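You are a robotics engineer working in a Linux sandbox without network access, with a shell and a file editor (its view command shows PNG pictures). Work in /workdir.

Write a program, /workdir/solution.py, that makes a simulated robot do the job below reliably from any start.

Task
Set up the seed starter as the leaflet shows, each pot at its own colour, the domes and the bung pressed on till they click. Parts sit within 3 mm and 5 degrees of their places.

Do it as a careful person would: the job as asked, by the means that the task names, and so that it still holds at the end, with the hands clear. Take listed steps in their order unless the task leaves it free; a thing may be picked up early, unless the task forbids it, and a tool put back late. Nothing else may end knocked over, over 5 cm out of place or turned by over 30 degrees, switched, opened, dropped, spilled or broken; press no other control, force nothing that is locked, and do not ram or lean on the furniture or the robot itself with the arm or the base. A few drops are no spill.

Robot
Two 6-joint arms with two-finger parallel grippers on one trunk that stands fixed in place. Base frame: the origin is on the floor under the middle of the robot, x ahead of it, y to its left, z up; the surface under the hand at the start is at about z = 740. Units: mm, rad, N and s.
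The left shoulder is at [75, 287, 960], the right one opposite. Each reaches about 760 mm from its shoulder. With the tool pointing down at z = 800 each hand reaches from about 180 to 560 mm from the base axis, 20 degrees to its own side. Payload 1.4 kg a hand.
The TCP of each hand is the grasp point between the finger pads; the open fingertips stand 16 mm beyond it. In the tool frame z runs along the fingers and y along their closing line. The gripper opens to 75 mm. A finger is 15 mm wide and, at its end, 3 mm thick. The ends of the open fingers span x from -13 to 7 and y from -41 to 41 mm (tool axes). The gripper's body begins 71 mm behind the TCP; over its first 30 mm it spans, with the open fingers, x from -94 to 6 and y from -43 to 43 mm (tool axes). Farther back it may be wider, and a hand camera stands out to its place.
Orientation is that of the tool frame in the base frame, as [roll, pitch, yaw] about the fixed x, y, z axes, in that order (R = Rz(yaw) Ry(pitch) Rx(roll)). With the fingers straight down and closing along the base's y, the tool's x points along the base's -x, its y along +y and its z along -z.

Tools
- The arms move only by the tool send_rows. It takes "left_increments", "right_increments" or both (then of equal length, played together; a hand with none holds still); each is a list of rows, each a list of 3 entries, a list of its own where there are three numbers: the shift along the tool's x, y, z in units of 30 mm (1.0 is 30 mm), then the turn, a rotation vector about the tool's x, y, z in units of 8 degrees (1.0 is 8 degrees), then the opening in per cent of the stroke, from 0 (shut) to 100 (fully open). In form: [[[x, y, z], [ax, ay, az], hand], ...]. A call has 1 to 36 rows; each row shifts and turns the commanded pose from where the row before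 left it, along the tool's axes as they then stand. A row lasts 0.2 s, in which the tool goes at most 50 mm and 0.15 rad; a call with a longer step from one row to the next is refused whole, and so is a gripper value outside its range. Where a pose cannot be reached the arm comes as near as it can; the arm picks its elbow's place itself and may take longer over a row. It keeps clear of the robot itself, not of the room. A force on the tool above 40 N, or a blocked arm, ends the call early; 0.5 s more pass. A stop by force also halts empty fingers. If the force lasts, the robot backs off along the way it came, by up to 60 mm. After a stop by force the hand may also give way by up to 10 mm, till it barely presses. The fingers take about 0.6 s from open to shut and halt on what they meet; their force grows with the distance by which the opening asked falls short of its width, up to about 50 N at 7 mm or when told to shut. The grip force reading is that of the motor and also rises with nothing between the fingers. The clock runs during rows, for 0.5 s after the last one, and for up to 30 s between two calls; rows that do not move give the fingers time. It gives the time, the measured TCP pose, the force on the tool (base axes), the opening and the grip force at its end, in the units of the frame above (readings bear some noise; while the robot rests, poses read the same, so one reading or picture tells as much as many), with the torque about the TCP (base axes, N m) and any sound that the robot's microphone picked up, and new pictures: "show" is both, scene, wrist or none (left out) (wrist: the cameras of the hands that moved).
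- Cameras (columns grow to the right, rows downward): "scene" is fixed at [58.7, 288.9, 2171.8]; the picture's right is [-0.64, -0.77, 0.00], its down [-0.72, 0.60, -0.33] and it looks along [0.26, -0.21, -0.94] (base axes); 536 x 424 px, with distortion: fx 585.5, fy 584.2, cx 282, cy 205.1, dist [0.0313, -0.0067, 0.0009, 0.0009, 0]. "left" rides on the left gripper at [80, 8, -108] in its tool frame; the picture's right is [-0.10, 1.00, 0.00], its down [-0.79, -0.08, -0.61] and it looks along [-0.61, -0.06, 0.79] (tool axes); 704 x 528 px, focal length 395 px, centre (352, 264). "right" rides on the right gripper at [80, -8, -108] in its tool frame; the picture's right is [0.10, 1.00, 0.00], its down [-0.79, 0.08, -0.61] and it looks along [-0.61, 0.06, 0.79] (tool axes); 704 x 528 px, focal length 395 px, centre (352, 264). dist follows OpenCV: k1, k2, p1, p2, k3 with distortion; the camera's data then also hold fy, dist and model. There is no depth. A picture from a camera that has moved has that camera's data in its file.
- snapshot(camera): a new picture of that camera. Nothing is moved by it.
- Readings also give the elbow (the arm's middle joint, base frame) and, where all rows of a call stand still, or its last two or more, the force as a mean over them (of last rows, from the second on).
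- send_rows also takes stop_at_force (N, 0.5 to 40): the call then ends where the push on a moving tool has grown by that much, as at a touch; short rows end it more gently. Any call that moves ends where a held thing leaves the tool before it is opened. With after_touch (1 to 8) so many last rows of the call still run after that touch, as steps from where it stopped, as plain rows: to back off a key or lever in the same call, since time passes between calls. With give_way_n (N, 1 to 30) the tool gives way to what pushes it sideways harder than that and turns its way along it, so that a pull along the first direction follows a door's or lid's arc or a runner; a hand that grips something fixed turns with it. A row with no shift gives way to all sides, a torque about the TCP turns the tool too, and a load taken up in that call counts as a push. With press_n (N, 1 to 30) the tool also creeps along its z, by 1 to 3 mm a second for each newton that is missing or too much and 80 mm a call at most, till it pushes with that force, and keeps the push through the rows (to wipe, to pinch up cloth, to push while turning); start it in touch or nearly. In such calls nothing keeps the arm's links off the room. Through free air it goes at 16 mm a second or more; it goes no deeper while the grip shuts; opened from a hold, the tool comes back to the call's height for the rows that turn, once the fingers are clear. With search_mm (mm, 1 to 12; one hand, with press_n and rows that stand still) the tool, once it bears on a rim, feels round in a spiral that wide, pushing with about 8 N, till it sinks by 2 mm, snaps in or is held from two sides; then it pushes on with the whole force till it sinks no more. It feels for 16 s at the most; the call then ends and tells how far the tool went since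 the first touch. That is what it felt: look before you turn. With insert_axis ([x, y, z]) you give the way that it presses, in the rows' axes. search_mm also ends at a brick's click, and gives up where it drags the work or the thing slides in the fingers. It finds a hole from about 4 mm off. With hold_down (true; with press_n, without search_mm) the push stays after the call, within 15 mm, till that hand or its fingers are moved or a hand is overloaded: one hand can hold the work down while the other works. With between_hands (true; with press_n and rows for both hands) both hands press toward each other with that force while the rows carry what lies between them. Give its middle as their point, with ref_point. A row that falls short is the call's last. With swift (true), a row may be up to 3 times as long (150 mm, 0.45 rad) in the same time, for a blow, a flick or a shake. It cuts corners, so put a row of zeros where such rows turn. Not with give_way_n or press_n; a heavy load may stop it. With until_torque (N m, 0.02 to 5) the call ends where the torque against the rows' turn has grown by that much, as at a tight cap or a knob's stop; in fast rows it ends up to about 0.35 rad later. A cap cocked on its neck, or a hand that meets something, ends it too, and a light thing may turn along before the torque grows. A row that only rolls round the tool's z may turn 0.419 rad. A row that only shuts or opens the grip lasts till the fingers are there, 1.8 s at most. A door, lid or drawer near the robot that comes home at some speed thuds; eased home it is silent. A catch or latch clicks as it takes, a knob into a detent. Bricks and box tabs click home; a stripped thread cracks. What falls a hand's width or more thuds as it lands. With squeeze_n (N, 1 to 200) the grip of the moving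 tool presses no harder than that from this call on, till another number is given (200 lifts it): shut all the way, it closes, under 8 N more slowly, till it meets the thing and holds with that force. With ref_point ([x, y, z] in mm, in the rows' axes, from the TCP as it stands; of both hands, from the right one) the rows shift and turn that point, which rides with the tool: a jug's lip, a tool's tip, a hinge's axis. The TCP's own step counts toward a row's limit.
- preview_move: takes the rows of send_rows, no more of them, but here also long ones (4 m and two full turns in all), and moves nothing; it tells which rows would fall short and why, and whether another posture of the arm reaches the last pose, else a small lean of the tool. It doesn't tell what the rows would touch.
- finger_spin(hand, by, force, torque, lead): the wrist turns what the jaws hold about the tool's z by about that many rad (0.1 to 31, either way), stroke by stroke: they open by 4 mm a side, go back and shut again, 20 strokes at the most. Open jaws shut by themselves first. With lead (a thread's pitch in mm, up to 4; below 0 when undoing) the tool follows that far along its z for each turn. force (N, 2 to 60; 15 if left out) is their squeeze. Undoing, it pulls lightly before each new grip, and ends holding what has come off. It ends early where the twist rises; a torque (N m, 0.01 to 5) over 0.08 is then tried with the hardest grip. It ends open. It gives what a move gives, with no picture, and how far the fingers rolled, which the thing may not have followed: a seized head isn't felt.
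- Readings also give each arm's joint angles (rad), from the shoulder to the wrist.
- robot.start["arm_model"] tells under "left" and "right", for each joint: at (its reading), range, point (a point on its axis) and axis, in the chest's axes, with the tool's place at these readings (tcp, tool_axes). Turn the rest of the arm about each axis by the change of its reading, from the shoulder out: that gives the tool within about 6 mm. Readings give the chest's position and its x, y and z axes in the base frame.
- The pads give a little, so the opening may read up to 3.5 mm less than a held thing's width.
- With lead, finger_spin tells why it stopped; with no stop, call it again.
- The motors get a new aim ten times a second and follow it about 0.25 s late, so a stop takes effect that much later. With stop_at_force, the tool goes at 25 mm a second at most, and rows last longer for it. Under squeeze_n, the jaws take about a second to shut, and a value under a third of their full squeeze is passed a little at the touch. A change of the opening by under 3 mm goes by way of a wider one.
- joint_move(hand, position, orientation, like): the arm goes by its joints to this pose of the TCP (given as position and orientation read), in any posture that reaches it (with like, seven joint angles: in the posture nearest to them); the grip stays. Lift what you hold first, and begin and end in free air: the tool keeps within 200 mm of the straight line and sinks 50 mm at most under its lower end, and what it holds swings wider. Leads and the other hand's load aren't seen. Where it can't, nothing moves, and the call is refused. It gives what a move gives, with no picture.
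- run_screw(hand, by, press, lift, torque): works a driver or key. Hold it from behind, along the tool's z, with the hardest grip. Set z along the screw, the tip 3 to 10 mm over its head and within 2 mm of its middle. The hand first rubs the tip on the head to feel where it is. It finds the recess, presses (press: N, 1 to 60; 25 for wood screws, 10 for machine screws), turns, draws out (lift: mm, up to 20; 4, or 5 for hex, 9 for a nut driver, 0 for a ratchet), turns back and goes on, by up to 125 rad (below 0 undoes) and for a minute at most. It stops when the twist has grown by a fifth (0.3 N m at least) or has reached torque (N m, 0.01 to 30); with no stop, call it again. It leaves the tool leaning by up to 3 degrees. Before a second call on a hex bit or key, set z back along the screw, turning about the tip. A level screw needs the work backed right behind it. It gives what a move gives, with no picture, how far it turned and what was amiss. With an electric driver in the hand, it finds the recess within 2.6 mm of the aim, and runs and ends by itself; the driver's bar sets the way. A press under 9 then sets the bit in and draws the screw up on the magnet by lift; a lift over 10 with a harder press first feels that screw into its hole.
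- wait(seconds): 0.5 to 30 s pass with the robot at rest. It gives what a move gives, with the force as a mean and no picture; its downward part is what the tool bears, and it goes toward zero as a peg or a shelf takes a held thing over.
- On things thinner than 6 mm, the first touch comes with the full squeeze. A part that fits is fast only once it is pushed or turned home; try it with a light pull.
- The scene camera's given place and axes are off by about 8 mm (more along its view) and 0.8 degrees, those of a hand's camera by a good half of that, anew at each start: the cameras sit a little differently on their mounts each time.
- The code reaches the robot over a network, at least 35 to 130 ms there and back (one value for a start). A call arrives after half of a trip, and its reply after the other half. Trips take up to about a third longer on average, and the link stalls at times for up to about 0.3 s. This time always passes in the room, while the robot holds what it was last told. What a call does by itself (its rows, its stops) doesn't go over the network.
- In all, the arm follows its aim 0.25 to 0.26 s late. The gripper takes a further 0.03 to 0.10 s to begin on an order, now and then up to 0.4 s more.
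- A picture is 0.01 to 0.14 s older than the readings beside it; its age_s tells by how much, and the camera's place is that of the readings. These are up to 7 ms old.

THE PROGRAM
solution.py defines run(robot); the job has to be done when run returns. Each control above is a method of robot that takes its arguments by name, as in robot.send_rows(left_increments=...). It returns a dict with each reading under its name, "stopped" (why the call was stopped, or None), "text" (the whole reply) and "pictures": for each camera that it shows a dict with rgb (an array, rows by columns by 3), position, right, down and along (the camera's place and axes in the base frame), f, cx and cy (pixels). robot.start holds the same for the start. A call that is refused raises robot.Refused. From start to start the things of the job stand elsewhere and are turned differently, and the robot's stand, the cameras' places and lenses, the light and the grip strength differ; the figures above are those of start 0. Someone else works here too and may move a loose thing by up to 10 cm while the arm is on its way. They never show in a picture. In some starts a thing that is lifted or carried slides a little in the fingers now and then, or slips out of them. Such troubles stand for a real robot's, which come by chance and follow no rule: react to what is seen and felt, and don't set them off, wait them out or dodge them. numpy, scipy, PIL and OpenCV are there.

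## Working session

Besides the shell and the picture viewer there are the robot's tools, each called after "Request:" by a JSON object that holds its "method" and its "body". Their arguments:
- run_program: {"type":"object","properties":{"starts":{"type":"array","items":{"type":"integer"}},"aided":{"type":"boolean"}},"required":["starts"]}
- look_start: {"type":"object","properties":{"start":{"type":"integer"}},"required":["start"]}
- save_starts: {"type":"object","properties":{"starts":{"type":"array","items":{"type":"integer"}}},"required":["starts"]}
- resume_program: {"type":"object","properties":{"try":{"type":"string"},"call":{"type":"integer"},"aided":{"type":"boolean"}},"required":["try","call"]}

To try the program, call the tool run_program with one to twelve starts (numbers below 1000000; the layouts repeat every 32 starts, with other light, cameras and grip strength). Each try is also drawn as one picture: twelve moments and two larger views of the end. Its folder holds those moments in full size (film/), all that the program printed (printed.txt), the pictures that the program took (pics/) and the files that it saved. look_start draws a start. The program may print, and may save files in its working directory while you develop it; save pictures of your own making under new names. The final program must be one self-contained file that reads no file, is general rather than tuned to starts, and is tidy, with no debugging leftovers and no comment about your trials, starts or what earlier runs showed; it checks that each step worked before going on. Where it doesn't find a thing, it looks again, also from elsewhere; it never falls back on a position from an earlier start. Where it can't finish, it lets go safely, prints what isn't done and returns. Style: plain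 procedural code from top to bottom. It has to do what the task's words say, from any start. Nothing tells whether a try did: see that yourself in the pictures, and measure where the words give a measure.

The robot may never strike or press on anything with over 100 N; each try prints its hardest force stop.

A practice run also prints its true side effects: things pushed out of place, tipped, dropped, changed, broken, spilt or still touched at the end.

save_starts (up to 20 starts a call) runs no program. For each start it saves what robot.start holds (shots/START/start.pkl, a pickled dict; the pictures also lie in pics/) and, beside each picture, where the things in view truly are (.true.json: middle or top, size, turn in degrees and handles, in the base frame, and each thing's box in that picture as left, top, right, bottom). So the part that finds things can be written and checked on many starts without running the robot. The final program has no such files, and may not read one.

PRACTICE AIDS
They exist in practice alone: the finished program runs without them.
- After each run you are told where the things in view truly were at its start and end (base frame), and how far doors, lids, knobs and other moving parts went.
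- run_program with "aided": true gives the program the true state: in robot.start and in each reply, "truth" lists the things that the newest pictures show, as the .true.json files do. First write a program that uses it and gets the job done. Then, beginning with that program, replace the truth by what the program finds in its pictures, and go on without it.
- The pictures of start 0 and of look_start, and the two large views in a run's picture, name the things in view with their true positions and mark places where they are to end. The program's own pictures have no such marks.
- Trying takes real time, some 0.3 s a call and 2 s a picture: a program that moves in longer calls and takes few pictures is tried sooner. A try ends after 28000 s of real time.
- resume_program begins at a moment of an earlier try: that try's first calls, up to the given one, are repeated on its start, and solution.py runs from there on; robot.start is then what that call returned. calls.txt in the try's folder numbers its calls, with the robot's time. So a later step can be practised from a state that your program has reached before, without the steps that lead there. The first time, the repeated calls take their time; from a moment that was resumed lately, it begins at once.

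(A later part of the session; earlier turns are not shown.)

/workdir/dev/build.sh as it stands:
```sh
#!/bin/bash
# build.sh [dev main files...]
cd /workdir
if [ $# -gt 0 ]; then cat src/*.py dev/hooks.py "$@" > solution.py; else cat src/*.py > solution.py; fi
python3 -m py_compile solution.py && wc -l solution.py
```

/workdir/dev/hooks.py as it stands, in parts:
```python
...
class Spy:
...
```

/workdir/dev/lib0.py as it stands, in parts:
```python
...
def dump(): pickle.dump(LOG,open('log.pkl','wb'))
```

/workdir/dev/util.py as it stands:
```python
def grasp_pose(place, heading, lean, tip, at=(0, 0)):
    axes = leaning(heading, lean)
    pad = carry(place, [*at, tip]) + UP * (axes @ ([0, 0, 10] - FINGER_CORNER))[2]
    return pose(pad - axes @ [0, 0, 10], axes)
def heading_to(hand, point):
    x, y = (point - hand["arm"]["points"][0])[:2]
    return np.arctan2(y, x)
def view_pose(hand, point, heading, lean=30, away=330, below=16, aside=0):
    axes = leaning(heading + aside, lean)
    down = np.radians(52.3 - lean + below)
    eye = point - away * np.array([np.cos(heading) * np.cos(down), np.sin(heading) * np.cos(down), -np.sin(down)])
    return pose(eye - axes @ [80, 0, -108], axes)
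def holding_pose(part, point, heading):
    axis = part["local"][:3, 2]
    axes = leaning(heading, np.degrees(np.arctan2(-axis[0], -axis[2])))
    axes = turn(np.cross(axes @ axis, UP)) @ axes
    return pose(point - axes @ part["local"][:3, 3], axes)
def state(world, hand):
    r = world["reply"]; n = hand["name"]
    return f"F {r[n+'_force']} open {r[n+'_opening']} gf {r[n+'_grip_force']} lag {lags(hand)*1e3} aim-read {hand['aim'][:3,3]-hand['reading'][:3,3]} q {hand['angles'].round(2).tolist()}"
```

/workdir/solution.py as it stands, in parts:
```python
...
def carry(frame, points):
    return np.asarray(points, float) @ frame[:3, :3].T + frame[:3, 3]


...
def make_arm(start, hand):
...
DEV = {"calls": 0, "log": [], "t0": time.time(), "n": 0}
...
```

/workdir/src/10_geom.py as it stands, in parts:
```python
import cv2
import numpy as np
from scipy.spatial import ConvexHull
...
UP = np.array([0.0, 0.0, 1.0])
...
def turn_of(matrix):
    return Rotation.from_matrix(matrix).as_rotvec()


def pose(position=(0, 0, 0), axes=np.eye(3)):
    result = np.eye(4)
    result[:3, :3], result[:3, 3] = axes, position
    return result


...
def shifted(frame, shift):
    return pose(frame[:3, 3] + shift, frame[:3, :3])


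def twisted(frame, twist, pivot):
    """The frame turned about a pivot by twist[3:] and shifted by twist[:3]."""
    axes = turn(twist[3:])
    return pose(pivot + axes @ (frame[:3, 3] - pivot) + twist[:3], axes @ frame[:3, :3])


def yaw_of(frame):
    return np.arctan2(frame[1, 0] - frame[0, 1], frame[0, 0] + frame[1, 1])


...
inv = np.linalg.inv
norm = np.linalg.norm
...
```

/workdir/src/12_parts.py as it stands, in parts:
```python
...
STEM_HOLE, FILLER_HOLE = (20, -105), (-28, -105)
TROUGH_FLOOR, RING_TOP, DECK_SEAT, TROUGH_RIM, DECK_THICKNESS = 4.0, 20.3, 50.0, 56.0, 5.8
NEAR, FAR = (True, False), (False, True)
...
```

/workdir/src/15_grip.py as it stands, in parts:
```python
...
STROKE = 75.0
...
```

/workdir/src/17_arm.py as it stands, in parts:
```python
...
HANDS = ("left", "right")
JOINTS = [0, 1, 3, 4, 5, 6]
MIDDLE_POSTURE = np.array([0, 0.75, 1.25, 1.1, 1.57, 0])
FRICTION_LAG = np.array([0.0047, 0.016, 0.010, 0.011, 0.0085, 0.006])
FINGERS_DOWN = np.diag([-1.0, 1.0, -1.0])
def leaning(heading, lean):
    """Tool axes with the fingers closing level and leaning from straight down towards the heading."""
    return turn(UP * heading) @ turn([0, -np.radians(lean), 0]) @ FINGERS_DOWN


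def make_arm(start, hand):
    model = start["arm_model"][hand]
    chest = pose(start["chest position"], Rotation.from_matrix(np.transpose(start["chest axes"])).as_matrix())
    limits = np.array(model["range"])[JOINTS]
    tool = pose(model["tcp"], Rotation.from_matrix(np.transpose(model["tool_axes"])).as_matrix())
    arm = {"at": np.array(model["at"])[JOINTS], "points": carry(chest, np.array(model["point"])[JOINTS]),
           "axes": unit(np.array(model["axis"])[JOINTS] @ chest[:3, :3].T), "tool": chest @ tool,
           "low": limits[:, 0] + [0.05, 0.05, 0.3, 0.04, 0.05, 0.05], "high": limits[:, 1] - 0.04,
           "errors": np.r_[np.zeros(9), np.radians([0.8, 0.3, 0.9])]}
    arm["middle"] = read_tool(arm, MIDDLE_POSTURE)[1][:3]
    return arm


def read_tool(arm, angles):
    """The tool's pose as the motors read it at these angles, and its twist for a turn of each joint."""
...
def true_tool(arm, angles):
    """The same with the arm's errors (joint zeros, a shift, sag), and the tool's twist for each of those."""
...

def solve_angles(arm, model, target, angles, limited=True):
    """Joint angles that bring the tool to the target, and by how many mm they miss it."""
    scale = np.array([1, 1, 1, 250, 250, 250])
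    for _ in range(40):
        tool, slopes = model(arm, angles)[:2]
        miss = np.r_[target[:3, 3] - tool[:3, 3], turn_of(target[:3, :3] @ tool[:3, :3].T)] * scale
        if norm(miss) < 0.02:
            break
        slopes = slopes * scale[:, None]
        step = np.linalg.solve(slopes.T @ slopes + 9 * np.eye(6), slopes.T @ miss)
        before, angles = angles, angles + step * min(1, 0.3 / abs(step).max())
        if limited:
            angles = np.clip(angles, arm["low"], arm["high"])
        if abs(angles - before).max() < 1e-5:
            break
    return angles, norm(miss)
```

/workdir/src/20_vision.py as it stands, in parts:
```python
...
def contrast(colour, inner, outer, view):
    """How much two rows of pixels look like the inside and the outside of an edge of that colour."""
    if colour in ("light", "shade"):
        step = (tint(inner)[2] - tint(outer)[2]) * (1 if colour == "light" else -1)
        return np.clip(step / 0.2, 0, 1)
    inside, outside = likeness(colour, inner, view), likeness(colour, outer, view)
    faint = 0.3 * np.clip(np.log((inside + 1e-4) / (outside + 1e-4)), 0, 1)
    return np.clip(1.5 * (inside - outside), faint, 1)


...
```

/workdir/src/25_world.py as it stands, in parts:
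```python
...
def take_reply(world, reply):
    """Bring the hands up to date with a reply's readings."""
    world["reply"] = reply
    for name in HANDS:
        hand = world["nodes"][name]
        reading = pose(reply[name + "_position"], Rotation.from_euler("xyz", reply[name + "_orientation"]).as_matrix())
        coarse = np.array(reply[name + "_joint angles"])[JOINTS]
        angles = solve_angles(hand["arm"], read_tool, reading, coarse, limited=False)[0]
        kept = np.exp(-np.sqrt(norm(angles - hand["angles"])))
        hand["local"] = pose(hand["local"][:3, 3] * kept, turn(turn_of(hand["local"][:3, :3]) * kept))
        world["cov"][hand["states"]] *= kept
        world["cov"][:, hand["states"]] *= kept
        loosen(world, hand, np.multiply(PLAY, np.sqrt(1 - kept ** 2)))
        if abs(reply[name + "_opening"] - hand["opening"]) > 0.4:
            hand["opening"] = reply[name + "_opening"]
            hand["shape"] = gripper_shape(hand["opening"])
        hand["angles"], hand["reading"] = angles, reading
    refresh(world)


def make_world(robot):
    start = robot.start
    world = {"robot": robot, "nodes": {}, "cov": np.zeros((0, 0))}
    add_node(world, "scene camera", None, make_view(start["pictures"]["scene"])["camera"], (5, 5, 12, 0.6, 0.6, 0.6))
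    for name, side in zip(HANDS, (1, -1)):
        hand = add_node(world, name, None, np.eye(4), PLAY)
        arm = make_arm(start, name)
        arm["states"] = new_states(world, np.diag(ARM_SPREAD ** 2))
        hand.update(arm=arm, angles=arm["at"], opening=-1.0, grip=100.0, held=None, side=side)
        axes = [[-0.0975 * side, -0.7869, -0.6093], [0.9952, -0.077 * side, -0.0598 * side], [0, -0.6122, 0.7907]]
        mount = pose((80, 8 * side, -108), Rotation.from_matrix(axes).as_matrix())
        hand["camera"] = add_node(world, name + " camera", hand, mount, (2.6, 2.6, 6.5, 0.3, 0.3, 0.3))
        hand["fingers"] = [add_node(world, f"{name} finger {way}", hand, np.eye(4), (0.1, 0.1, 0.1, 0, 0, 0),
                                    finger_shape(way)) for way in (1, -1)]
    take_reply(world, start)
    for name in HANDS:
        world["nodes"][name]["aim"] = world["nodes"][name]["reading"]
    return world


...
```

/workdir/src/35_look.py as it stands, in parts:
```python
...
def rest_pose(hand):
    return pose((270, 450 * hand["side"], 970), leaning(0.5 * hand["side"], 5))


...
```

```bash
cd /workdir; cat dev/e6.py; ls runs/011_start5 runs/012_start5; cat runs/011_start5/printed.txt | tail -50; cat dev/sheet.py dev/crop.py; ls start0/pics
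```

```text
def run(robot):
    robot = Spy(robot); world = make_world(robot); rng = np.random.default_rng(1); rec = []
    for name in HANDS:
        hand = world["nodes"][name]; arm = hand["arm"]
        for rad, ln in ((400, 25), (500, 25), (580, 32), (670, 52)):
            hd = -hand["side"] * .3
            T = pose(arm["points"][0] * [1, 1, 0] + [rad * np.cos(hd), rad * np.sin(hd), 915], leaning(hd, ln))
            move(world, hand, [T]); q0 = hand["angles"].copy()
            for k in range(10):
                s = rng.choice([-1, 1], 6); n = [1, 3, 6][k % 3]; amp = np.array([.012, .02, .03, .025, .02, .02])
                a = np.array([read_tool(arm, q0 - s * (amp + FRICTION_LAG))[0]] * 2)
                send(world, hand, [a[0], a[0]]); qa = hand["angles"].copy(); la = lags(hand)
                send(world, hand, [read_tool(arm, qa + s * FRICTION_LAG + s * amp * i / n)[0] for i in range(n + 1)])
                rec.append((name, rad, n, s, hand["angles"] - qa, lags(hand), la, -read_tool(arm, q0)[1][2, 1:4]))
        move(world, hand, [rest_pose(hand)])
    pickle.dump(rec, open("rec.pkl", "wb"))
runs/011_start5:
calls.txt
film
film.png
log.pkl
pics
printed.txt
solution.py
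v031_right.jpg
v033_right.jpg
v034_left.jpg
v036_right.jpg
v037_left.jpg
v039_right.jpg
v040_left.jpg
v046_right.jpg
w_over.pkl

runs/012_start5:
calls.txt
film
film.png
pics
printed.txt
rec.pkl
solution.py
F [-3.7, 1.7, -0.4] open 74.9 gf 0.0 lag [  5.2  14.3 -10.6  10.7  -8.4  -6.3] aim-read [-2.2 -3.  -3.8] q [0.53, 0.6, 1.24, 0.87, 1.32, -0.41]
  fit v031_right 1.3s trough:0.84/256/3.4 deck:0.96/109/3.8 dome 1:0.85/178/3.4 float:0.46/61/1.0
arrive [-2.4 -0.4 -9.9] rot [-0.  1. 11.] F [7.0, 3.7, 0.7] open 6.6 gf 43.4 lag [  5.7  -3.6  12.4 -10.8  -3.4  -5.4] aim-read [-1.5  3.2 -1.2] q [0.46, 1.15, 0.62, 0.97, 1.51, 0.03]
  fit v033_right 1.5s trough:0.81/258/0.7 deck:0.97/61/1.3 block 1:0.82/17/0.7 dome 1:0.86/212/0.8 float:0.36/61/0.4
own look [ -2.8  -0.8 -12.2] rot [-0.4  1.2 10.9]
  fit v034_left 1.0s trough:0.93/177/3.0 bung:0.81/8/6.1 block 1:0.73/47/4.9 block 2:0.75/33/5.8 block 3:0.84/27/6.8 dome 1:0.91/45/5.1 dome 2:0.79/83/7.0 dome 3:0.78/55/6.1 float:0.24/35/3.8
other look [ -2.8  -0.7 -12.1] rot [-0.4  1.2 11. ] in hand [18.1  0.1 58.8] rot [  22.2 -155.9   -5.2]
arrive [-4.  -1.2 -8.6] rot [-0.2  1.  11. ] F [0.5, 0.2, 0.1] open 6.6 gf 42.9 lag [  4.9 -26.9   1.1  -9.2  -1.9  -5.3] aim-read [ 3.4  4.9 14.9] q [0.46, 1.13, 0.72, 0.89, 1.51, 0.03]
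  fit v036_right 1.2s trough:0.73/241/1.3 deck:0.96/50/2.0 block 1:0.71/21/0.8 dome 1:0.88/177/0.9 float:0.31/54/0.0
own look [-4.2 -1.1 -9.3] rot [-0.4  1.1 11. ]
  fit v037_left 1.8s trough:0.95/167/0.3 bung:0.71/8/0.6 block 1:0.66/47/0.5 block 2:0.70/33/0.6 block 3:0.89/27/0.6 dome 1:0.96/22/0.5 dome 2:0.90/56/0.6 dome 3:0.83/36/0.5 float:0.32/34/0.8
other look [-4.8 -1.4 -8.6] rot [-0.2  0.8 11. ] in hand [18.5  0.  58.2] rot [  22.3 -156.3   -5.1]
arrive [0.9 0.1 3. ] rot [-0.2 -0.2 11.1] F [-1.4, -1.0, -0.1] open 6.6 gf 42.8 lag [ 3.2 14.6  3.9  0.4  5.  -1.5] aim-read [-3.1 -0.5 -9.2] q [0.46, 1.14, 0.68, 0.91, 1.52, 0.03]
  fit v039_right 1.3s trough:0.81/251/1.8 deck:0.96/52/2.6 block 1:0.69/13/1.3 dome 1:0.88/190/1.4 float:0.43/62/0.1
own look [1.1 0.9 4.2] rot [ 0.  -0.4 11.1]
  fit v040_left 0.9s trough:0.93/174/0.2 bung:0.92/8/0.2 block 1:0.71/47/0.2 block 2:0.72/33/0.2 block 3:0.87/27/0.2 dome 1:0.89/46/0.2 dome 2:0.77/81/0.2 dome 3:0.79/55/0.2 float:0.25/35/0.2
other look [1.1 1.  4.1] rot [ 0.  -0.4 11.1] in hand [18.3  0.1 58.3] rot [  22.3 -156.5   -5.1]
== checkpoint over call 40 time 82.7 real 65
   call 41 send_rows None []
arrive 20 [ 0.9 -1.1 12.4] rot [ 0.  -0.  10.7] F [8.2, 3.6, 0.1] open 6.6 gf 42.7 lag [-2.4 10.9 -9.7 13.9  4.4  5.7] aim-read [-1.4 -2.7 -3.8] q [0.46, 1.15, 0.72, 0.86, 1.52, 0.03]
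   call 42 send_rows None []
arrive 15 [-0.6  0.7 12.5] rot [-0.   0.1 10.8] F [-7.3, -3.6, -1.1] open 6.6 gf 42.3 lag [  2.9   8.1 -14.1  16.4   3.1   2.5] aim-read [-1.9  0.4 -1. ] q [0.47, 1.15, 0.72, 0.87, 1.52, 0.04]
   call 43 send_rows None []
arrive 10 [ 1.1 -2.3  8.3] rot [-0.   0.1 10.6] F [-3.2, -2.1, 0.6] open 6.6 gf 42.8 lag [ -0.2   3.7  12.6 -10.7   3.2  -6.1] aim-read [-0.7 -1.4 -5.3] q [0.46, 1.15, 0.73, 0.85, 1.52, 0.03]
   call 44 send_rows None []
arrive 5 [-0.1  0.4  7.7] rot [-0.1 -0.1 11. ] F [-1.0, -1.2, 0.8] open 6.6 gf 42.8 lag [  3.4   5.7  17.1 -19.7   1.8  -5.1] aim-read [-1.2  0.9 -7.3] q [0.47, 1.15, 0.74, 0.85, 1.52, 0.03]
   call 45 send_rows None []
arrive 0 [ 1.4 -1.4  6.9] rot [-0.1 -0.1 10.8] F [5.3, 2.4, 7.5] open 6.6 gf 43.1 lag [ -2.   19.   31.3 -33.9   0.5  -4.1] aim-read [ -2.2  -2.6 -18.1] q [0.46, 1.15, 0.74, 0.84, 1.52, 0.03]
   call 46 send_rows None []
  fit v046_right 0.9s trough:0.70/229/2.6 deck:0.90/19/3.6 block 1:0.67/18/2.2 dome 1:0.92/150/2.5 float:0.40/45/0.0
own look [0.1 0.3 8. ] rot [-0.1 -0.1 11. ]
  vs truth: trough [0.3 0.6 0.3] tilt 0.1/0 yaw -0.2; deck [ 1.   2.8 -0.3] tilt 0.1/0 yaw -0.1; purple [ 0.6  2.9 -0.2] tilt 0.0/0; orange [ 0.9  3.  -0. ] tilt 0.0/0; blue [0.7 2.8 0. ] tilt 0.0/0; bung [-0.9  0.8  0.1] tilt 0.0/0; block 1 [-0.3  0.5  0.1] tilt 0.0/0; block 2 [-0.6  0.4  0. ] tilt 0.0/0; block 3 [-0.9  0.6  0. ] tilt 0.0/0; dome 1 [-0.4  0.3  0. ] tilt 0.0/0; dome 2 [-0.7  0.4 -0.2] tilt 0.0/0; dome 3 [-0.6  0.3 -0.1] tilt 0.0/0; float [-0.6  0.3  0.1] tilt 0.2/2
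import sys, cv2, numpy as np
# sheet.py cols width files...
cols,w=int(sys.argv[1]),int(sys.argv[2]); ims=[]
for f in sys.argv[3:]:
    im=cv2.imread(f)
    if f.endswith(('left.png','right.png')): im=im[::-1,::-1].copy()
    im=cv2.resize(im,(w,w*3//4),interpolation=cv2.INTER_AREA if w<im.shape[1] else cv2.INTER_CUBIC)
    cv2.putText(im,f.split('/')[-1][:-4],(4,16),0,0.55,(0,255,255),1); ims.append(im)
while len(ims)%cols: ims.append(ims[0]*0)
cv2.imwrite('/workdir/dev/m.png',np.vstack([np.hstack(ims[i:i+cols]) for i in range(0,len(ims),cols)]))
import sys, cv2, numpy as np
# crop.py out cols cell file:x0,y0,size ...   (coords in 180-rotated picture)
out,cols,cell=sys.argv[1],int(sys.argv[2]),int(sys.argv[3])
ims=[]
for s in sys.argv[4:]:
    f,c=s.split(':'); x,y,w=map(int,c.split(','))
    im=cv2.imread(f)
    if 'scene' not in f: im=im[::-1,::-1]
    im=cv2.copyMakeBorder(im,0,400,0,400,0)[y:y+w,x:x+w]
    im=cv2.resize(im,(cell,cell),interpolation=cv2.INTER_CUBIC)
    cv2.putText(im,f.split('/')[-1][:-4],(4,14),0,0.5,(0,255,255),1)
    ims.append(im)
while len(ims)%cols: ims.append(ims[0]*0)
cv2.imwrite(out,np.vstack([np.hstack(ims[i:i+cols]) for i in range(0,len(ims),cols)]))
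000_left.json
000_left.png
000_right.json
000_right.png
000_scene.json
000_scene.png
```

View /workdir/start0/pics/000_scene.png

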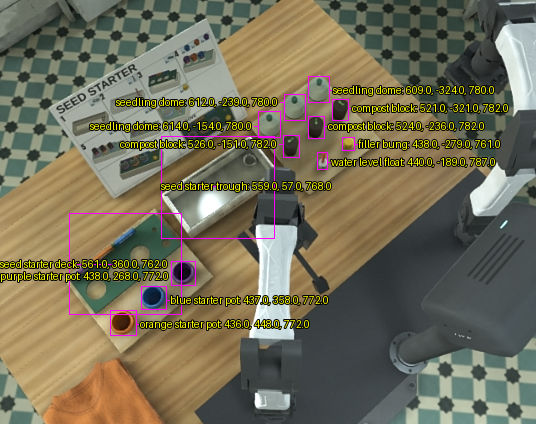

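```bash
cd /workdir; cat > dev/a4.py <<'E'
import pickle, numpy as np
np.set_printoptions(precision=1, suppress=True, linewidth=200)
for s in (5,6,7):
    rec=pickle.load(open(f'runs/012_start{s}/rec.pkl','rb'))
    for name in ('left','right'):
        R=[r for r in rec if r[0]==name and r[2]>=3]
        S=np.array([r[3] for r in R]); lag=np.array([r[5] for r in R])*1e3; lev=np.array([r[7][0] for r in R])/500
        W=np.array([[5,6+10*l,6.5,7,9.2,7] for l in lev]); B=np.array([[0,-2.2*l,-2,0,0,0] for l in lev])
        res=lag-B-S*W
        print(s,name,'width err',(res*S).mean(0),'bias',res.mean(0),'sd',res.std(0))
E
python3 dev/a4.py; cat runs/011_start5/calls.txt | tail -8; python3 - <<'E'
import pickle
L=pickle.load(open('/workdir/runs/011_start5/log.pkl','rb'))
print(L[-2][2]['text']); print(L[-2][2].keys())
E
```

```text
5 left width err [-0.4  0.5  1.7  2.3  1.5  0.7] bias [ 0.9 -0.8  0.6 -2.4 -0.5  0.8] sd [1.2 4.8 7.7 7.  2.8 2. ]
5 right width err [ 0.8  0.1 -3.3 -0.4 -0.8 -0.7] bias [-0.8 -0.3  0.9  1.5 -0.5 -1.1] sd [1.8 4.1 8.5 5.2 2.6 2.9]
6 left width err [ 0.  -1.3 -2.2  0.5 -1.  -0.4] bias [-0.9  1.1 -2.6 -1.8 -0.9 -0.6] sd [2.1 4.3 9.5 5.8 3.5 2.2]
6 right width err [-0.2 -1.7 -4.2 -0.7  1.2  1.1] bias [ 0.9 -0.3  2.2 -0.3  2.2 -0.7] sd [ 2.4  7.2 16.2 10.1  2.7  2.6]
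7 left width err [-1.   0.1 -0.6 -0.6  2.   0.2] bias [ 1.5 -0.5 -2.3  0.8 -0.1  0.5] sd [ 1.9  5.4 10.7  6.3  3.2  2.6]
7 right width err [-1.  -2.2 -0.2 -0.5 -0.7 -0.3] bias [-0.4 -2.   3.5 -1.8 -1.5  0.1] sd [ 2.3  5.3 10.1  6.2  3.2  2.3]
39 81.2 s send_rows
40 82.7 s send_rows
41 84.7 s send_rows
42 85.7 s send_rows
43 86.7 s send_rows
44 87.7 s send_rows
45 88.7 s send_rows
46 89.5 s send_rows
time_s: 88.7
left_position: [465.9, 33.3, 937.2]
left_orientation: [-3.098, 0.492, 2.152]
left_force: [-2.7, 1.0, -0.2]
left_wrist_torque: [-0.01, -0.03, 0.06]
left_opening: 74.9
left_grip_force: 0.0
left_joint angles: [0.532, 0.6, 0.0, 1.234, 0.876, 1.321, -0.412]
left_elbow: [206.0, 213.9, 1177.9]
right_position: [564.3, -39.1, 810.4]
right_orientation: [3.079, 0.408, -2.716]
right_force: [5.3, 2.4, 7.5]
right_wrist_torque: [-0.06, 0.06, -0.02]
right_opening: 6.6
right_grip_force: 43.1
right_joint angles: [0.461, 1.148, 0.0, 0.742, 0.843, 1.522, 0.031]
right_elbow: [294.0, -184.0, 1068.1]
right joints allow a turn about the tool's z of: [2.094, -0.175]
chest position: [-0.3, -0.1, 960.0]
chest axes: [[1.0, 0.0, 0.0002], [0.0, 1.0, 0.0], [-0.0002, 0.0, 1.0]]
dict_keys(['stopped', 'text', 'time_s', 'left_position', 'left_orientation', 'left_force', 'left_wrist_torque', 'left_opening', 'left_grip_force', 'left_joint angles', 'left_elbow', 'right_position', 'right_orientation', 'right_force', 'right_wrist_torque', 'right_opening', 'right_grip_force', 'right_joint angles', 'right_elbow', "right joints allow a turn about the tool's z of", 'chest position', 'chest axes', 'truth'])
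```

```bash
cd /workdir; cp -r src /tmp/src_backup1; python3 - <<'E'
import re
def sub(path, old, new):
    s=open(path).read(); assert s.count(old)==1, (path, old, s.count(old)); open(path,'w').write(s.replace(old,new))
sub('src/12_parts.py','= 4.0, 20.3, 50.0','= 8.0, 20.3, 50.0')
sub('src/17_arm.py','np.array([0.0047, 0.016, 0.010, 0.011, 0.0085, 0.006])','np.array([0.005, 0.016, 0.007, 0.007, 0.009, 0.007])')
sub('src/20_vision.py','''    return np.clip(1.5 * (inside - outside), faint, 1)''','''    if colour == "pale":
        faint = np.maximum(faint, 0.3 * inside)
    return np.clip(1.5 * (inside - outside), faint, 1)''')
sub('src/25_world.py','''        coarse = np.array(reply[name + "_joint angles"])[JOINTS]
        angles = solve_angles(hand["arm"], read_tool, reading, coarse, limited=False)[0]
        kept = np.exp(-np.sqrt(norm(angles - hand["angles"])))
''','''        angles = np.array(reply[name + "_joint angles"])[JOINTS]
        tool, slopes = read_tool(hand["arm"], angles)
        trust = slopes.T * np.repeat([1 / 0.2, 1 / 0.001], 3) ** 2
        angles += np.linalg.solve(trust @ slopes + np.eye(6) / 0.0006 ** 2, trust @ twist_between(tool, reading))
        kept = np.exp(-np.sqrt(norm(angles - hand["angles"])))
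''')
sub('src/25_world.py','''grip=100.0, held=None, side=side)''','''grip=100.0, sag=np.zeros(6), side=side)''')
sub('src/10_geom.py','''def yaw_of(frame):''','''def twist_between(a, b):
    return np.r_[b[:3, 3] - a[:3, 3], turn_of(b[:3, :3] @ a[:3, :3].T)]


def yaw_of(frame):''')
sub('src/17_arm.py','''np.r_[target[:3, 3] - tool[:3, 3], turn_of(target[:3, :3] @ tool[:3, :3].T)] * scale''','''twist_between(tool, target) * scale''')
sub('src/10_geom.py','import cv2\n','from itertools import product\n\nimport cv2\n')
E
cat > src/30_motion.py <<'E'


# ---------------------------------------------------------------- moving


def distance(a, b):
    """How far apart two poses are in mm, with a turn counted at a lever of 300 mm."""
    twist = twist_between(a, b)
    return max(norm(twist[:3]), 300 * norm(twist[3:]))


def line(a, b, pace):
    """Poses evenly spaced on the way from a to b."""
    count = max(1, int(np.ceil(distance(a, b) / pace)))
    return [twisted(a, twist_between(a, b) * (i + 1) / count, a[:3, 3]) for i in range(count)]


def send(world, hand, aims, **options):
    """Send the rows that take the commanded pose through these poses. Says whether they all ran."""
    rows, ends, before = [], [], hand["aim"]
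    for aim in aims:
        for end in line(before, aim, 44):
            step = inv(before) @ end
            rows.append([(step[:3, 3] / 30).tolist(), (np.degrees(turn_of(step[:3, :3])) / 8).tolist(), hand["grip"]])
            ends.append(end)
            before = end
    for first in range(0, len(rows), 36):
        reply = world["robot"].send_rows(**{hand["name"] + "_increments": rows[first:first + 36]}, **options)
        take_reply(world, reply)
        hand["aim"] = ends[first:first + 36][-1]
        if reply["stopped"] or "commanded pose is now" in reply["text"]:
            hand["aim"] = hand["reading"]
            return False
    return True


def send_angles(world, hand, path, **options):
    arm = hand["arm"]
    return send(world, hand, [read_tool(arm, np.clip(angles, arm["low"] - 0.03, arm["high"] + 0.03))[0] for angles in path],
                **options)


def lags(hand):
    """How far each joint is from its aim."""
    return solve_angles(hand["arm"], read_tool, hand["aim"], hand["angles"], limited=False)[0] - hand["angles"]


def friction(hand):
    """How far each joint trails its aim while it turns. At the shoulder this grows with the reach."""
    return FRICTION_LAG * [1, 0.4 - 0.6 * hand["model"][1][2, 1] / 500, 1, 1, 1, 1]


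def learn_sag(hand, before, way):
    """What friction does not explain of the lag of the joints that turned in free air is due to the load."""
    turned = (hand["angles"] - before) * way > 0.003
    hand["sag"] += 0.3 * turned * np.clip(lags(hand) - way * friction(hand) - hand["sag"], -0.015, 0.015)


def move(world, hand, targets, pace=30, **options):
    """Move the tool along straight lines through true poses, and slow down at the end.
    Each joint is led by as much as its friction makes it trail."""
    path, places = [hand["angles"]], [hand["pose"]]
    for target in targets:
        places += line(places[-1], target, pace)
    places[-2:] = [*line(places[max(-3, -len(places))], places[-2], 16), *line(places[-2], places[-1], 8)]
    for place in places[1:]:
        path.append(solve_angles(hand["arm"], true_tool, place @ inv(hand["local"]), path[-1])[0])
    way, aims = np.zeros(6), []
    for last, angles in zip(path, path[1:]):
        moving = (abs(angles - last) > 1e-4) & (abs(np.array(path) - last).max(0) > FRICTION_LAG / 4)
        way = np.where(moving, np.sign(angles - last), way)
        aims += [point + hand["sag"] + way * friction(hand) for point in ([angles] if aims else [last, angles])]
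    return send_angles(world, hand, aims, **options)


def ease(world, hand, thing, target, weights, free=True):
    """A short, exact move of the hand or of a thing in it. The weights tell how much each part of the twist
    matters. Joints stick and slip, so only those turn that gain more than their jerks lose."""
    arm, start, weights = hand["arm"], hand["angles"], np.array(weights, float)
    offset = inv(hand["model"][0]) @ thing["pose"]

    def improve(angles, used):
        tool, slopes = true_tool(arm, angles)[:2] if angles is not start else hand["model"][:2]
        place = tool @ offset
        slopes = np.vstack([slopes[:3] + np.cross(slopes[3:].T, place[:3, 3] - tool[:3, 3]).T, slopes[3:]])
        slopes, miss = slopes * weights[:, None] * used, twist_between(place, target) * weights
        step = np.linalg.solve(slopes.T @ slopes + 4 * np.eye(6), slopes.T @ miss)
        step = np.clip(angles + step, np.minimum(arm["low"], start), np.maximum(arm["high"], start)) - angles
        jerks = norm(slopes, axis=0) * np.maximum(0.25 * friction(hand), 0.5 * friction(hand) - abs(step))
        return norm(miss - slopes @ step) ** 2 + jerks @ jerks, angles + step, used

    _, goal, used = min((improve(start, np.array(used)) for used in product((0, 1), repeat=6)), key=lambda option: option[0])
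    if not used.any():
        return
    goal = improve(improve(goal, used)[1], used)[1]
    way = np.sign(goal - start)
    count = int(np.clip(distance(hand["model"][0], true_tool(arm, goal)[0]) / 3, 3, 14))
    lead = hand["sag"] + way * friction(hand)
    if send_angles(world, hand, [start + lead + (goal - start) * i / count for i in range(count + 1)]) and free:
        learn_sag(hand, start, way)


def relax(world, hand, **options):
    """Take the strain out of the joints, so that the tool presses on nothing."""
    return send_angles(world, hand, [hand["angles"] + hand["sag"]], **options)


def set_grip(world, hand, opening, **options):
    hand["grip"] = float(np.clip(100 * opening / STROKE, 0, 100))
    return send(world, hand, [hand["aim"]] * 3, **options)
E
cat > dev/e7.py <<'E'
def run(robot):
    robot = Spy(robot); world = make_world(robot); rng = np.random.default_rng(1); rec = []
    W = (1, 1, .5, 50, 50, 10)
    for name in HANDS:
        hand = world["nodes"][name]; arm = hand["arm"]
        for rad, ln in ((450, 22), (560, 26), (670, 52)):
            hd = -hand["side"] * .3
            T = pose(arm["points"][0] * [1, 1, 0] + [rad * np.cos(hd), rad * np.sin(hd), 915], leaning(hd, ln))
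            for k in range(3):
                G = shifted(T, rng.uniform(-15, 15, 3))
                move(world, hand, [shifted(G, UP * 70), shifted(G, UP * 15)]); out = [f"{name} {rad} move {twist_between(shifted(G, UP*15), hand['pose'])[:3]}"]
                for i in range(3):
                    q = hand["angles"].copy(); ease(world, hand, hand, G, W); e = twist_between(G, hand["pose"])
                    out.append(f"{''.join('+' if d > .0015 else '-' if d < -.0015 else '.' for d in hand['angles'] - q)} {e[:3]} {np.degrees(norm(e[3:5])):.1f}")
                    r = world["reply"]; rec.append((name, lags(hand), hand["model"][1], np.r_[r[name + "_force"], r[name + "_wrist_torque"]]))
                    if norm(e[:2]) < .6 and abs(e[2]) < 1.5: break
                G = shifted(G, -UP * 8); q = hand["angles"].copy(); ease(world, hand, hand, G, (1, 1, .3, 40, 40, 5)); e = twist_between(G, hand["pose"])
                out.append(f"DOWN {''.join('+' if d > .0015 else '-' if d < -.0015 else '.' for d in hand['angles'] - q)} {e[:3]} {np.degrees(norm(e[3:5])):.1f}")
                print(" | ".join(out))
            print("sag", hand["sag"] * 1e3)
        move(world, hand, [rest_pose(hand)])
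    pickle.dump(rec, open("rec.pkl", "wb"))
E
dev/build.sh dev/e7.py
```

```text
989 solution.py
```

Request:
{"method": "run_program", "body": {"starts": [5]}}

```text
start 5: the program ran to its end; ended at 183 s after 83 calls; force stops 2, the hardest at 40 N; side effects: none; picture: runs/013_start5/film.png
truly, at the start (base frame, mm): seed starter trough middle [552.0, 67.0, 768.0], turned -92.0 degrees; water level float middle [450.0, -185.0, 787.0], turned -90.0 degrees; seed starter deck middle [592.0, 369.0, 762.0], turned -90.0 degrees; purple starter pot middle [468.0, 279.0, 772.0], turned -90.0 degrees; compost block middle [535.0, -145.0, 782.0], turned -90.0 degrees; orange starter pot middle [468.0, 459.0, 772.0], turned -90.0 degrees; compost block middle [535.0, -230.0, 782.0], turned -40.0 degrees; blue starter pot middle [468.0, 369.0, 772.0], turned -90.0 degrees; compost block middle [535.0, -315.0, 782.0], turned 10.0 degrees; seedling dome middle [623.0, -145.0, 780.0], turned -90.0 degrees; seedling dome middle [623.0, -230.0, 780.0], turned -90.0 degrees; seedling dome middle [623.0, -315.0, 780.0], turned -90.0 degrees; filler bung middle [450.0, -275.0, 761.0], turned -90.0 degrees; seed dome board middle [535.0, -230.0, 747.0], turned -90.0 degrees
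truly, at the end (base frame, mm): seed starter trough middle [552.0, 67.0, 768.0], turned -92.0 degrees; water level float middle [450.0, -185.0, 787.0], turned -90.0 degrees; seed starter deck middle [592.0, 369.0, 762.0], turned -90.0 degrees; purple starter pot middle [468.0, 279.0, 772.0], turned -90.0 degrees; compost block middle [535.0, -145.0, 782.0], turned -90.0 degrees; orange starter pot middle [468.0, 459.0, 772.0], turned -90.0 degrees; compost block middle [535.0, -230.0, 782.0], turned -40.0 degrees; blue starter pot middle [468.0, 369.0, 772.0], turned -90.0 degrees; compost block middle [535.0, -315.0, 782.0], turned 10.0 degrees; seedling dome middle [623.0, -145.0, 780.0], turned -90.0 degrees; seedling dome middle [623.0, -230.0, 780.0], turned -90.0 degrees; seedling dome middle [623.0, -315.0, 780.0], turned -90.0 degrees; filler bung middle [450.0, -275.0, 761.0], turned -90.0 degrees; orange t-shirt middle [271.0, 611.0, 751.0], its own corners (two of the hem, then the upper outer ends) [[390.0, 635.0, 753.0], [388.0, 570.0, 749.0], [302.0, 541.0, 749.0], [303.0, 684.0, 751.0]], the middle of its top edge [396.0, 614.0, 748.0], 27% lying open; seed pot board middle [540.0, 369.0, 744.0], turned -90.0 degrees; seed dome board middle [535.0, -230.0, 747.0], turned -90.0 degrees
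4] 0.2 | -++-++ [ 0.9 -0.  -6.3] 1.7 | DOWN .-+--+ [ 1.1 -0.   2.7] 0.6
   call 35 send_rows stopped in row 7 (left hand): the force on the tool passed its limit at 40 N (the readings are from after the stop); the commanded pose is now the measured one ['stops so far: 1, the hardest at 40 N', 'stopped in row 7 (left hand): the force on the tool passed its limit at 40 N (the readings are from after the stop); the commanded pose is now the measured one']
   call 39 send_rows stopped in row 13 (left hand): the force on the tool passed its limit at 40 N (the readings are from after the stop); the commanded pose is now the measured one ['stops so far: 2, the hardest at 40 N', 'stopped in row 13 (left hand): the force on the tool passed its limit at 40 N (the readings are from after the stop); the commanded pose is now the measured one']
left 670 move [-52.7  11.9 -73.9] | .---++ [ 0.9 -1.7  9.9] 2.1 | .++-+. [ -5.1   2.  -29.4] 1.7 | .+-+.+ [-16.8   4.5 -52.3] 6.3 | DOWN .+++.- [-22.9   6.  -69.9] 9.0
sag [ 0.   2.4 -2.5 -9.1  0.1 -2.2]
right 450 move [-0.5 -0.9 -1.4] | ..+-.+ [-0.  -0.7  1.5] 0.3 | -.+--- [-0.3 -0.4 -2.2] 0.5 | ..-+++ [-0.1 -0.8 -0.7] 0.4 | DOWN .+.--- [ 1.4  0.3 -0.9] 0.3
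right 450 move [ 0.7 -0.6  0.7] | .-+--+ [-0.2  0.5  0.9] 0.5 | DOWN .+.-.- [ 0.3 -0.2 -1.2] 0.7
right 450 move [ 0.1 -0.1 -0.8] | -++-.+ [ 1.1 -0.2  1.4] 0.1 | -.+..+ [ 0.5 -0.8  0.4] 0.1 | ..+--- [ 0.7 -0.  -0.2] 0.2 | DOWN ..+-.+ [ 0.9 -0.7  0.2] 0.3
sag [ 0.  -2.5  1.3  1.5 -0.   1.6]
right 560 move [ 1.2 -0.9 -0.4] | -++--- [ 0.6 -1.1 -1.3] 0.7 | ..-+-- [ 0.1 -1.  -0.3] 0.7 | ..-+++ [ 0.1 -0.6  0.2] 0.8 | DOWN .++--- [-0.4 -0.6 -1. ] 1.1
right 560 move [-0.4 -1.5 -2.4] | -++--- [ 0.3 -1.  -0.5] 1.2 | .+-+-- [-0.2 -0.5  0.5] 1.4 | DOWN .-+-.+ [-0.7 -0.9 -3.2] 0.7
right 560 move [-40.2 -15.7 -53.4] | +---.+ [2.4 0.8 6. ] 0.9 | --+-.. [ -6.9  -3.2 -13.9] 3.0 | -+-+-- [-0.3 -2.  -5.8] 0.9 | DOWN .+-+-- [ -5.2  -0.8 -13.6] 3.2
sag [-0.  -0.1  4.   1.   1.   2.6]
right 670 move [ -1.2  -1.5 -11.2] | .+---- [2.7 0.4 7.8] 0.3 | .+++-- [ 0.1 -0.4 -7.6] 2.0 | .+-+.- [ -4.6  -1.2 -15.3] 4.0 | DOWN .+-+.. [ -7.2  -2.8 -23. ] 5.8
right 670 move [ 4.4 -0.4  7.8] | -++--- [ 1.7 -0.7 -3.7] 0.7 | ..-+-- [ 0.6 -1.3  0.3] 1.0 | -++--- [ 0.5 -0.1 -1. ] 1.0 | DOWN .++-.+ [ -1.7  -1.4 -11.1] 2.1
right 670 move [-26.  -11.2 -85.9] | .-+--- [-0.8 -0.7 -7.3] 0.6 | ++-+++ [-0.1  0.8 -1.4] 0.3 | .+-++- [-0.3 -1.   2.6] 0.2 | DOWN .++--- [ -1.   -0.3 -15.7] 1.8
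sag [-0.  -0.4  6.   0.1  1.6 -0.3]
```

```bash
cd /workdir; head -20 runs/013_start5/printed.txt | cut -c1-260; python3 - <<'E'
import pickle, numpy as np
np.set_printoptions(precision=2, suppress=True, linewidth=200)
rec=pickle.load(open('runs/013_start5/rec.pkl','rb'))
for name in ('left','right'):
    R=[r for r in rec if r[0]==name]
    lag=np.array([r[1] for r in R]); tau=np.array([r[2].T@(r[3]*[1,1,1,1000,1000,1000]) for r in R])/1000
    for j in range(6):
        A=np.c_[lag[:,j],np.ones(len(R))]; c=np.linalg.lstsq(A,tau[:,j],rcond=None)[0]
        print(name,j,c,'res',(A@c-tau[:,j]).std(),'tau sd',tau[:,j].std())
E
```

```text
left 450 move [-0.5  0.7  1.4] | +.+-++ [-1.2 -0.1  1.2] 0.5 | ..+-.- [-0.5  0.2 -0.8] 0.6 | DOWN .++-.+ [-1.2 -0.  -0.2] 0.2
left 450 move [-0.9 -0.7 -2. ] | .++-.- [-0.6 -0.  -1.2] 0.3 | DOWN ..+-.. [-1.3  0.1 -0.4] 0.3
left 450 move [ 0.6  0.2 -3.4] | ..+-.+ [ 0.2 -0.2  2. ] 0.2 | ..+-.- [ 0.5 -0.1 -0.3] 0.1 | DOWN +.+-++ [-1.7 -0.1 -3.4] 0.2
sag [ 0.   0.7 -0.2 -4.6  0.  -0.2]
left 560 move [-0.3  1.7 -5. ] | +-+--- [-0.1 -0.2  1.1] 0.7 | DOWN .++-+. [-0.4  0.1 -2.1] 1.2
left 560 move [-3.3  1.7 -6.3] | +++-.+ [-1.7 -0.6 -6.6] 1.6 | .--+.- [ 2.5 -1.2 10.7] 0.3 | -++--- [-0.5  0.7 -7.1] 1.4 | DOWN .-+-.+ [-0.5  0.3 -1.7] 0.4
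left 560 move [-23.4   7.8 -55.8] | .-+-.. [ 1.   0.1 -0.2] 0.2 | .-+-.+ [-1.1  1.1 -3.9] 0.6 | ++-+-- [-0.1 -1.  -1.5] 0.1 | DOWN .++-.- [ -2.7   0.6 -13. ] 2.0
sag [ 0.  -2.5 -4.3 -2.3 -1.5 -1.9]
left 670 move [ -1.4   2.9 -12.3] | +-.--- [ 2.6 -1.1 18. ] 0.7 | .++-.. [-0.  -0.3 -6.3] 1.1 | .--+.. [ 3.  -0.6 15. ] 0.6 | DOWN +++-.+ [ -0.9  -0.8 -11. ] 1.6
left 670 move [-0.5  2.9 -1.4] | .++--- [ -1.1  -0.1 -10.2] 2.1 | +.-++- [ 2.  -2.2 13.4] 0.2 | -++-++ [ 0.9 -0.  -6.3] 1.7 | DOWN .-+--+ [ 1.1 -0.   2.7] 0.6
   call 35 send_rows stopped in row 7 (left hand): the force on the tool passed its limit at 40 N (the readings are from after the stop); the commanded pose is now the measured one ['stops so far: 1, the hardest at 40 N', 'stopped in row 7 (left hand): the for
   call 39 send_rows stopped in row 13 (left hand): the force on the tool passed its limit at 40 N (the readings are from after the stop); the commanded pose is now the measured one ['stops so far: 2, the hardest at 40 N', 'stopped in row 13 (left hand): the f
left 670 move [-52.7  11.9 -73.9] | .---++ [ 0.9 -1.7  9.9] 2.1 | .++-+. [ -5.1   2.  -29.4] 1.7 | .+-+.+ [-16.8   4.5 -52.3] 6.3 | DOWN .+++.- [-22.9   6.  -69.9] 9.0
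sag [ 0.   2.4 -2.5 -9.1  0.1 -2.2]
right 450 move [-0.5 -0.9 -1.4] | ..+-.+ [-0.  -0.7  1.5] 0.3 | -.+--- [-0.3 -0.4 -2.2] 0.5 | ..-+++ [-0.1 -0.8 -0.7] 0.4 | DOWN .+.--- [ 1.4  0.3 -0.9] 0.3
right 450 move [ 0.7 -0.6  0.7] | .-+--+ [-0.2  0.5  0.9] 0.5 | DOWN .+.-.- [ 0.3 -0.2 -1.2] 0.7
right 450 move [ 0.1 -0.1 -0.8] | -++-.+ [ 1.1 -0.2  1.4] 0.1 | -.+..+ [ 0.5 -0.8  0.4] 0.1 | ..+--- [ 0.7 -0.  -0.2] 0.2 | DOWN ..+-.+ [ 0.9 -0.7  0.2] 0.3
sag [ 0.  -2.5  1.3  1.5 -0.   1.6]
right 560 move [ 1.2 -0.9 -0.4] | -++--- [ 0.6 -1.1 -1.3] 0.7 | ..-+-- [ 0.1 -1.  -0.3] 0.7 | ..-+++ [ 0.1 -0.6  0.2] 0.8 | DOWN .++--- [-0.4 -0.6 -1. ] 1.1
right 560 move [-0.4 -1.5 -2.4] | -++--- [ 0.3 -1.  -0.5] 1.2 | .+-+-- [-0.2 -0.5  0.5] 1.4 | DOWN .-+-.+ [-0.7 -0.9 -3.2] 0.7
left 0 [84.74  0.03] res 0.24671318078648158 tau sd 0.2726255431079451
left 1 [-48.45  -0.17] res 0.9603100211169323 tau sd 1.134330902519796
left 2 [-46.     0.22] res 0.9287178538958667 tau sd 1.323498146693905
left 3 [5.11 0.16] res 1.1603244878961085 tau sd 1.161310577338366
left 4 [-3.3  0. ] res 0.0839178097636755 tau sd 0.08722723822116844
left 5 [-3.27  0.  ] res 0.04400821885986776 tau sd 0.04968751807190039
right 0 [-43.23   0.07] res 0.2810694019990692 tau sd 0.28750718756903554
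right 1 [ 0.78 -0.07] res 0.5570891195779963 tau sd 0.5572803984980268
right 2 [ 0.05 -0.13] res 0.7441305169381355 tau sd 0.7441316508434039
right 3 [ 0.61 -0.04] res 0.6478107217384504 tau sd 0.6479238280804132
right 4 [-4.71 -0.01] res 0.08660570244909878 tau sd 0.08967439946723837
right 5 [-3.17 -0.01] res 0.028829683464464528 tau sd 0.03598762789218854
```

```bash
cd /workdir; cat > dev/a5.py <<'E'
import pickle, sys, numpy as np
exec(open('/workdir/solution.py').read().split('# ================================================================ DEV')[0])
np.set_printoptions(precision=2, suppress=True, linewidth=200)
st=pickle.load(open('shots/5/start.pkl','rb'))
arm=make_arm(st,'right'); print(arm['low'],arm['high']); print(arm['points'])
for e in (0.1,.2,.3,.4,.5,.6,.7,.9):
    q=np.array([0,1.1,e,.8,1.57,0]); T,J=read_tool(arm,q)
    F=np.linalg.inv(J.T)[:3]*1000
    w=carry(T,[0,0,0])
    print(e,T[:3,3], 'N per Nm', norm(F,axis=0))
E
python3 dev/a5.py; python3 - <<'E'
import pickle, numpy as np
np.set_printoptions(precision=2, suppress=True, linewidth=200)
rec=pickle.load(open('/workdir/runs/013_start5/rec.pkl','rb'))
for r in rec[:12]: print(r[0], r[1]*1e3, r[2].T@(r[3]*[1,1,1,1000,1000,1000])/1000)
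E
```

```text
[-2.53 -1.49  0.33 -1.5   0.08 -2.01] [2.98 2.02 3.01 1.5  3.07 2.02]
[[  59.78 -300.12  919.1 ]
 [  75.78 -312.13  960.  ]
 [  93.27 -325.14 1223.1 ]
 [ 294.81 -475.92 1208.3 ]
 [ 326.4  -499.63 1134.3 ]
 [ 294.51 -476.32 1099.  ]]
0.1 [ 721.8  -300.18 1084.37] N per Nm [ 1.89 27.04 55.22 28.32  1.72  0.79]
0.2 [ 720.23 -300.18 1043.75] N per Nm [  1.85  93.48 191.32  97.88   1.6    0.94]
0.3 [ 714.62 -300.18 1003.48] N per Nm [  1.83  63.73 130.41  66.73   1.48   1.08]
0.4 [ 705.02 -300.18  963.98] N per Nm [ 1.82 23.85 48.68 24.98  1.35  1.21]
0.5 [ 691.52 -300.17  925.63] N per Nm [ 1.81 14.76 29.97 15.46  1.22  1.34]
0.6 [ 674.26 -300.17  888.82] N per Nm [ 1.82 10.77 21.69 11.27  1.09  1.46]
0.7 [ 653.41 -300.16  853.91] N per Nm [ 1.83  8.54 17.03  8.94  0.94  1.57]
0.9 [ 601.81 -300.14  791.2 ] N per Nm [ 1.89  6.18 11.97  6.47  0.63  1.79]
left [ -2.49  -0.28  12.72 -17.96  -3.68   7.08] [-0.49 -0.41 -0.7  -0.4   0.17 -0.06]
left [  0.39  -1.25   7.56 -10.27   0.37  -8.03] [ 0.48  0.06  0.32  0.32 -0.2   0.12]
left [  0.15  -0.92   6.75 -10.56   0.51  -7.87] [ 0.05 -0.48 -0.2   0.11 -0.02  0.02]
left [ -0.6    0.15  16.75 -20.71   0.7   11.  ] [ 0.3  -0.43 -0.66 -0.37 -0.09  0.01]
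left [  0.52  -0.07  10.33 -12.12   1.33  -6.43] [ 0.31 -0.47 -0.4  -0.09 -0.12  0.1 ]
left [ -1.78   6.01   0.47  -8.04 -13.26  -7.85] [-0.41 -0.67 -0.89 -0.71  0.15  0.02]
left [-2.05 -5.18 -7.65 -6.07 -0.46  7.74] [ 0.04 -0.6  -1.49 -1.63 -0.    0.01]
left [ -0.06  10.     6.63  -1.8   -0.92 -13.66] [ 0.24  1.2   1.67  1.5  -0.03  0.02]
left [ 1.59 -6.38 -7.07 -2.61  0.48 -6.78] [0.04 1.3  1.93 1.74 0.01 0.1 ]
left [  1.06 -22.36  11.8  -11.83  -0.28  -1.02] [ 0.01 -0.49 -1.   -1.18  0.01  0.02]
left [  1.     4.48 -26.78  14.79  -1.17   7.31] [ 0.19  0.8   0.98  0.89 -0.03 -0.  ]
left [ -2.26  -7.24  -4.34   2.11 -11.13  -5.97] [-0.16 -0.89 -0.92 -0.74  0.06 -0.02]
```

```bash
cd /workdir; python3 - <<'E'
def sub(path, old, new):
    s=open(path).read(); assert s.count(old)==1, (path, old, s.count(old)); open(path,'w').write(s.replace(old,new))
s=open('src/17_arm.py').read()
s=s[:s.index('def solve_angles')]+'''def joint_step(slopes, miss, low, high):
    """The turns of the joints, within bounds, that take away most of a miss."""
    step, free = np.zeros(6), high > low
    while free.any():
        columns = slopes[:, free]
        step[free] = np.linalg.solve(columns.T @ columns + 9 * np.eye(free.sum()), columns.T @ (miss - slopes @ (step * ~free)))
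        beyond = np.maximum(low - step, step - high)
        if beyond.max() <= 1e-9:
            break
        free[beyond.argmax()] = False
        step = np.clip(step, low, high)
    return step


def solve_angles(arm, model, target, angles, slack=0.0):
    """Joint angles that bring the tool to the target, and by how many mm they miss it."""
    scale = np.array([1, 1, 1, 250, 250, 250])
    low, high = np.minimum(arm["low"] - slack, angles), np.maximum(arm["high"] + slack, angles)
    for _ in range(30):
        tool, slopes = model(arm, angles)[:2]
        miss = twist_between(tool, target) * scale
        step = joint_step(slopes * scale[:, None], miss, low - angles, high - angles)
        angles = angles + step * 0.3 / max(0.3, abs(step).max())
        if abs(step).max() < 1e-4:
            break
    return angles, norm(miss)
'''
s=s.replace('[0.05, 0.05, 0.3, 0.04, 0.05, 0.05]','[0.05, 0.05, 0.48, 0.05, 0.05, 0.05]').replace('limits[:, 1] - 0.04','limits[:, 1] - 0.05')
open('src/17_arm.py','w').write(s)
sub('src/30_motion.py','hand["angles"], limited=False)[0]','hand["angles"], slack=0.2)[0]')
sub('src/30_motion.py','''np.clip(angles, arm["low"] - 0.03, arm["high"] + 0.03)''','''np.clip(angles, arm["low"] - 0.04, arm["high"] + 0.04)''')
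sub('src/30_motion.py','''        slopes, miss = slopes * weights[:, None] * used, twist_between(place, target) * weights
        step = np.linalg.solve(slopes.T @ slopes + 4 * np.eye(6), slopes.T @ miss)
        step = np.clip(angles + step, np.minimum(arm["low"], start), np.maximum(arm["high"], start)) - angles
''','''        slopes, miss = slopes * weights[:, None] * used, twist_between(place, target) * weights
        step = joint_step(slopes, miss, (np.minimum(arm["low"], start) - angles) * used,
                          (np.maximum(arm["high"], start) - angles) * used)
''')
E
cat > dev/e8.py <<'E'
def run(robot):
    robot = Spy(robot); world = make_world(robot); rec = []
    hand = world["nodes"]["right"]; arm = hand["arm"]
    move(world, world["nodes"]["left"], [rest_pose(world["nodes"]["left"])])
    set_grip(world, hand, 0)
    for P, hd, ln in (((400, 0), .7, 15), ((400, 160), .93, 50)):
        T = pose((*P, 800), leaning(hd, ln))
        move(world, hand, [shifted(T, UP * 120), T])
        send(world, hand, line(hand["aim"], shifted(hand["aim"], -UP * 80), 4), stop_at_force=12)
        relax(world, hand); print("touch", hand["pose"][:3, 3], state(world, hand))
        q0 = hand["angles"].copy(); J = hand["model"][1]
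        for F in (3, 6, 9, 12, 16, 20, 25):
            tau = -J[2] * F / 1000
            send_angles(world, hand, [q0 + tau / np.array([80, 80, 80, 40, 40, 40])] * 3)
            r = world["reply"]; w = np.r_[r["right_force"], r["right_wrist_torque"]]
            print(F, "F", w[:3], "T", w[3:].round(2).tolist(), "lag", lags(hand) * 1e3, "tau", (-J.T @ (w * [1, 1, 1, 1000, 1000, 1000]) / 1000).round(2).tolist(), "pos", hand["pose"][:3, 3])
        relax(world, hand); move(world, hand, [shifted(T, UP * 120)])
E
dev/build.sh dev/util.py dev/e8.py
```

```text
1013 solution.py
```

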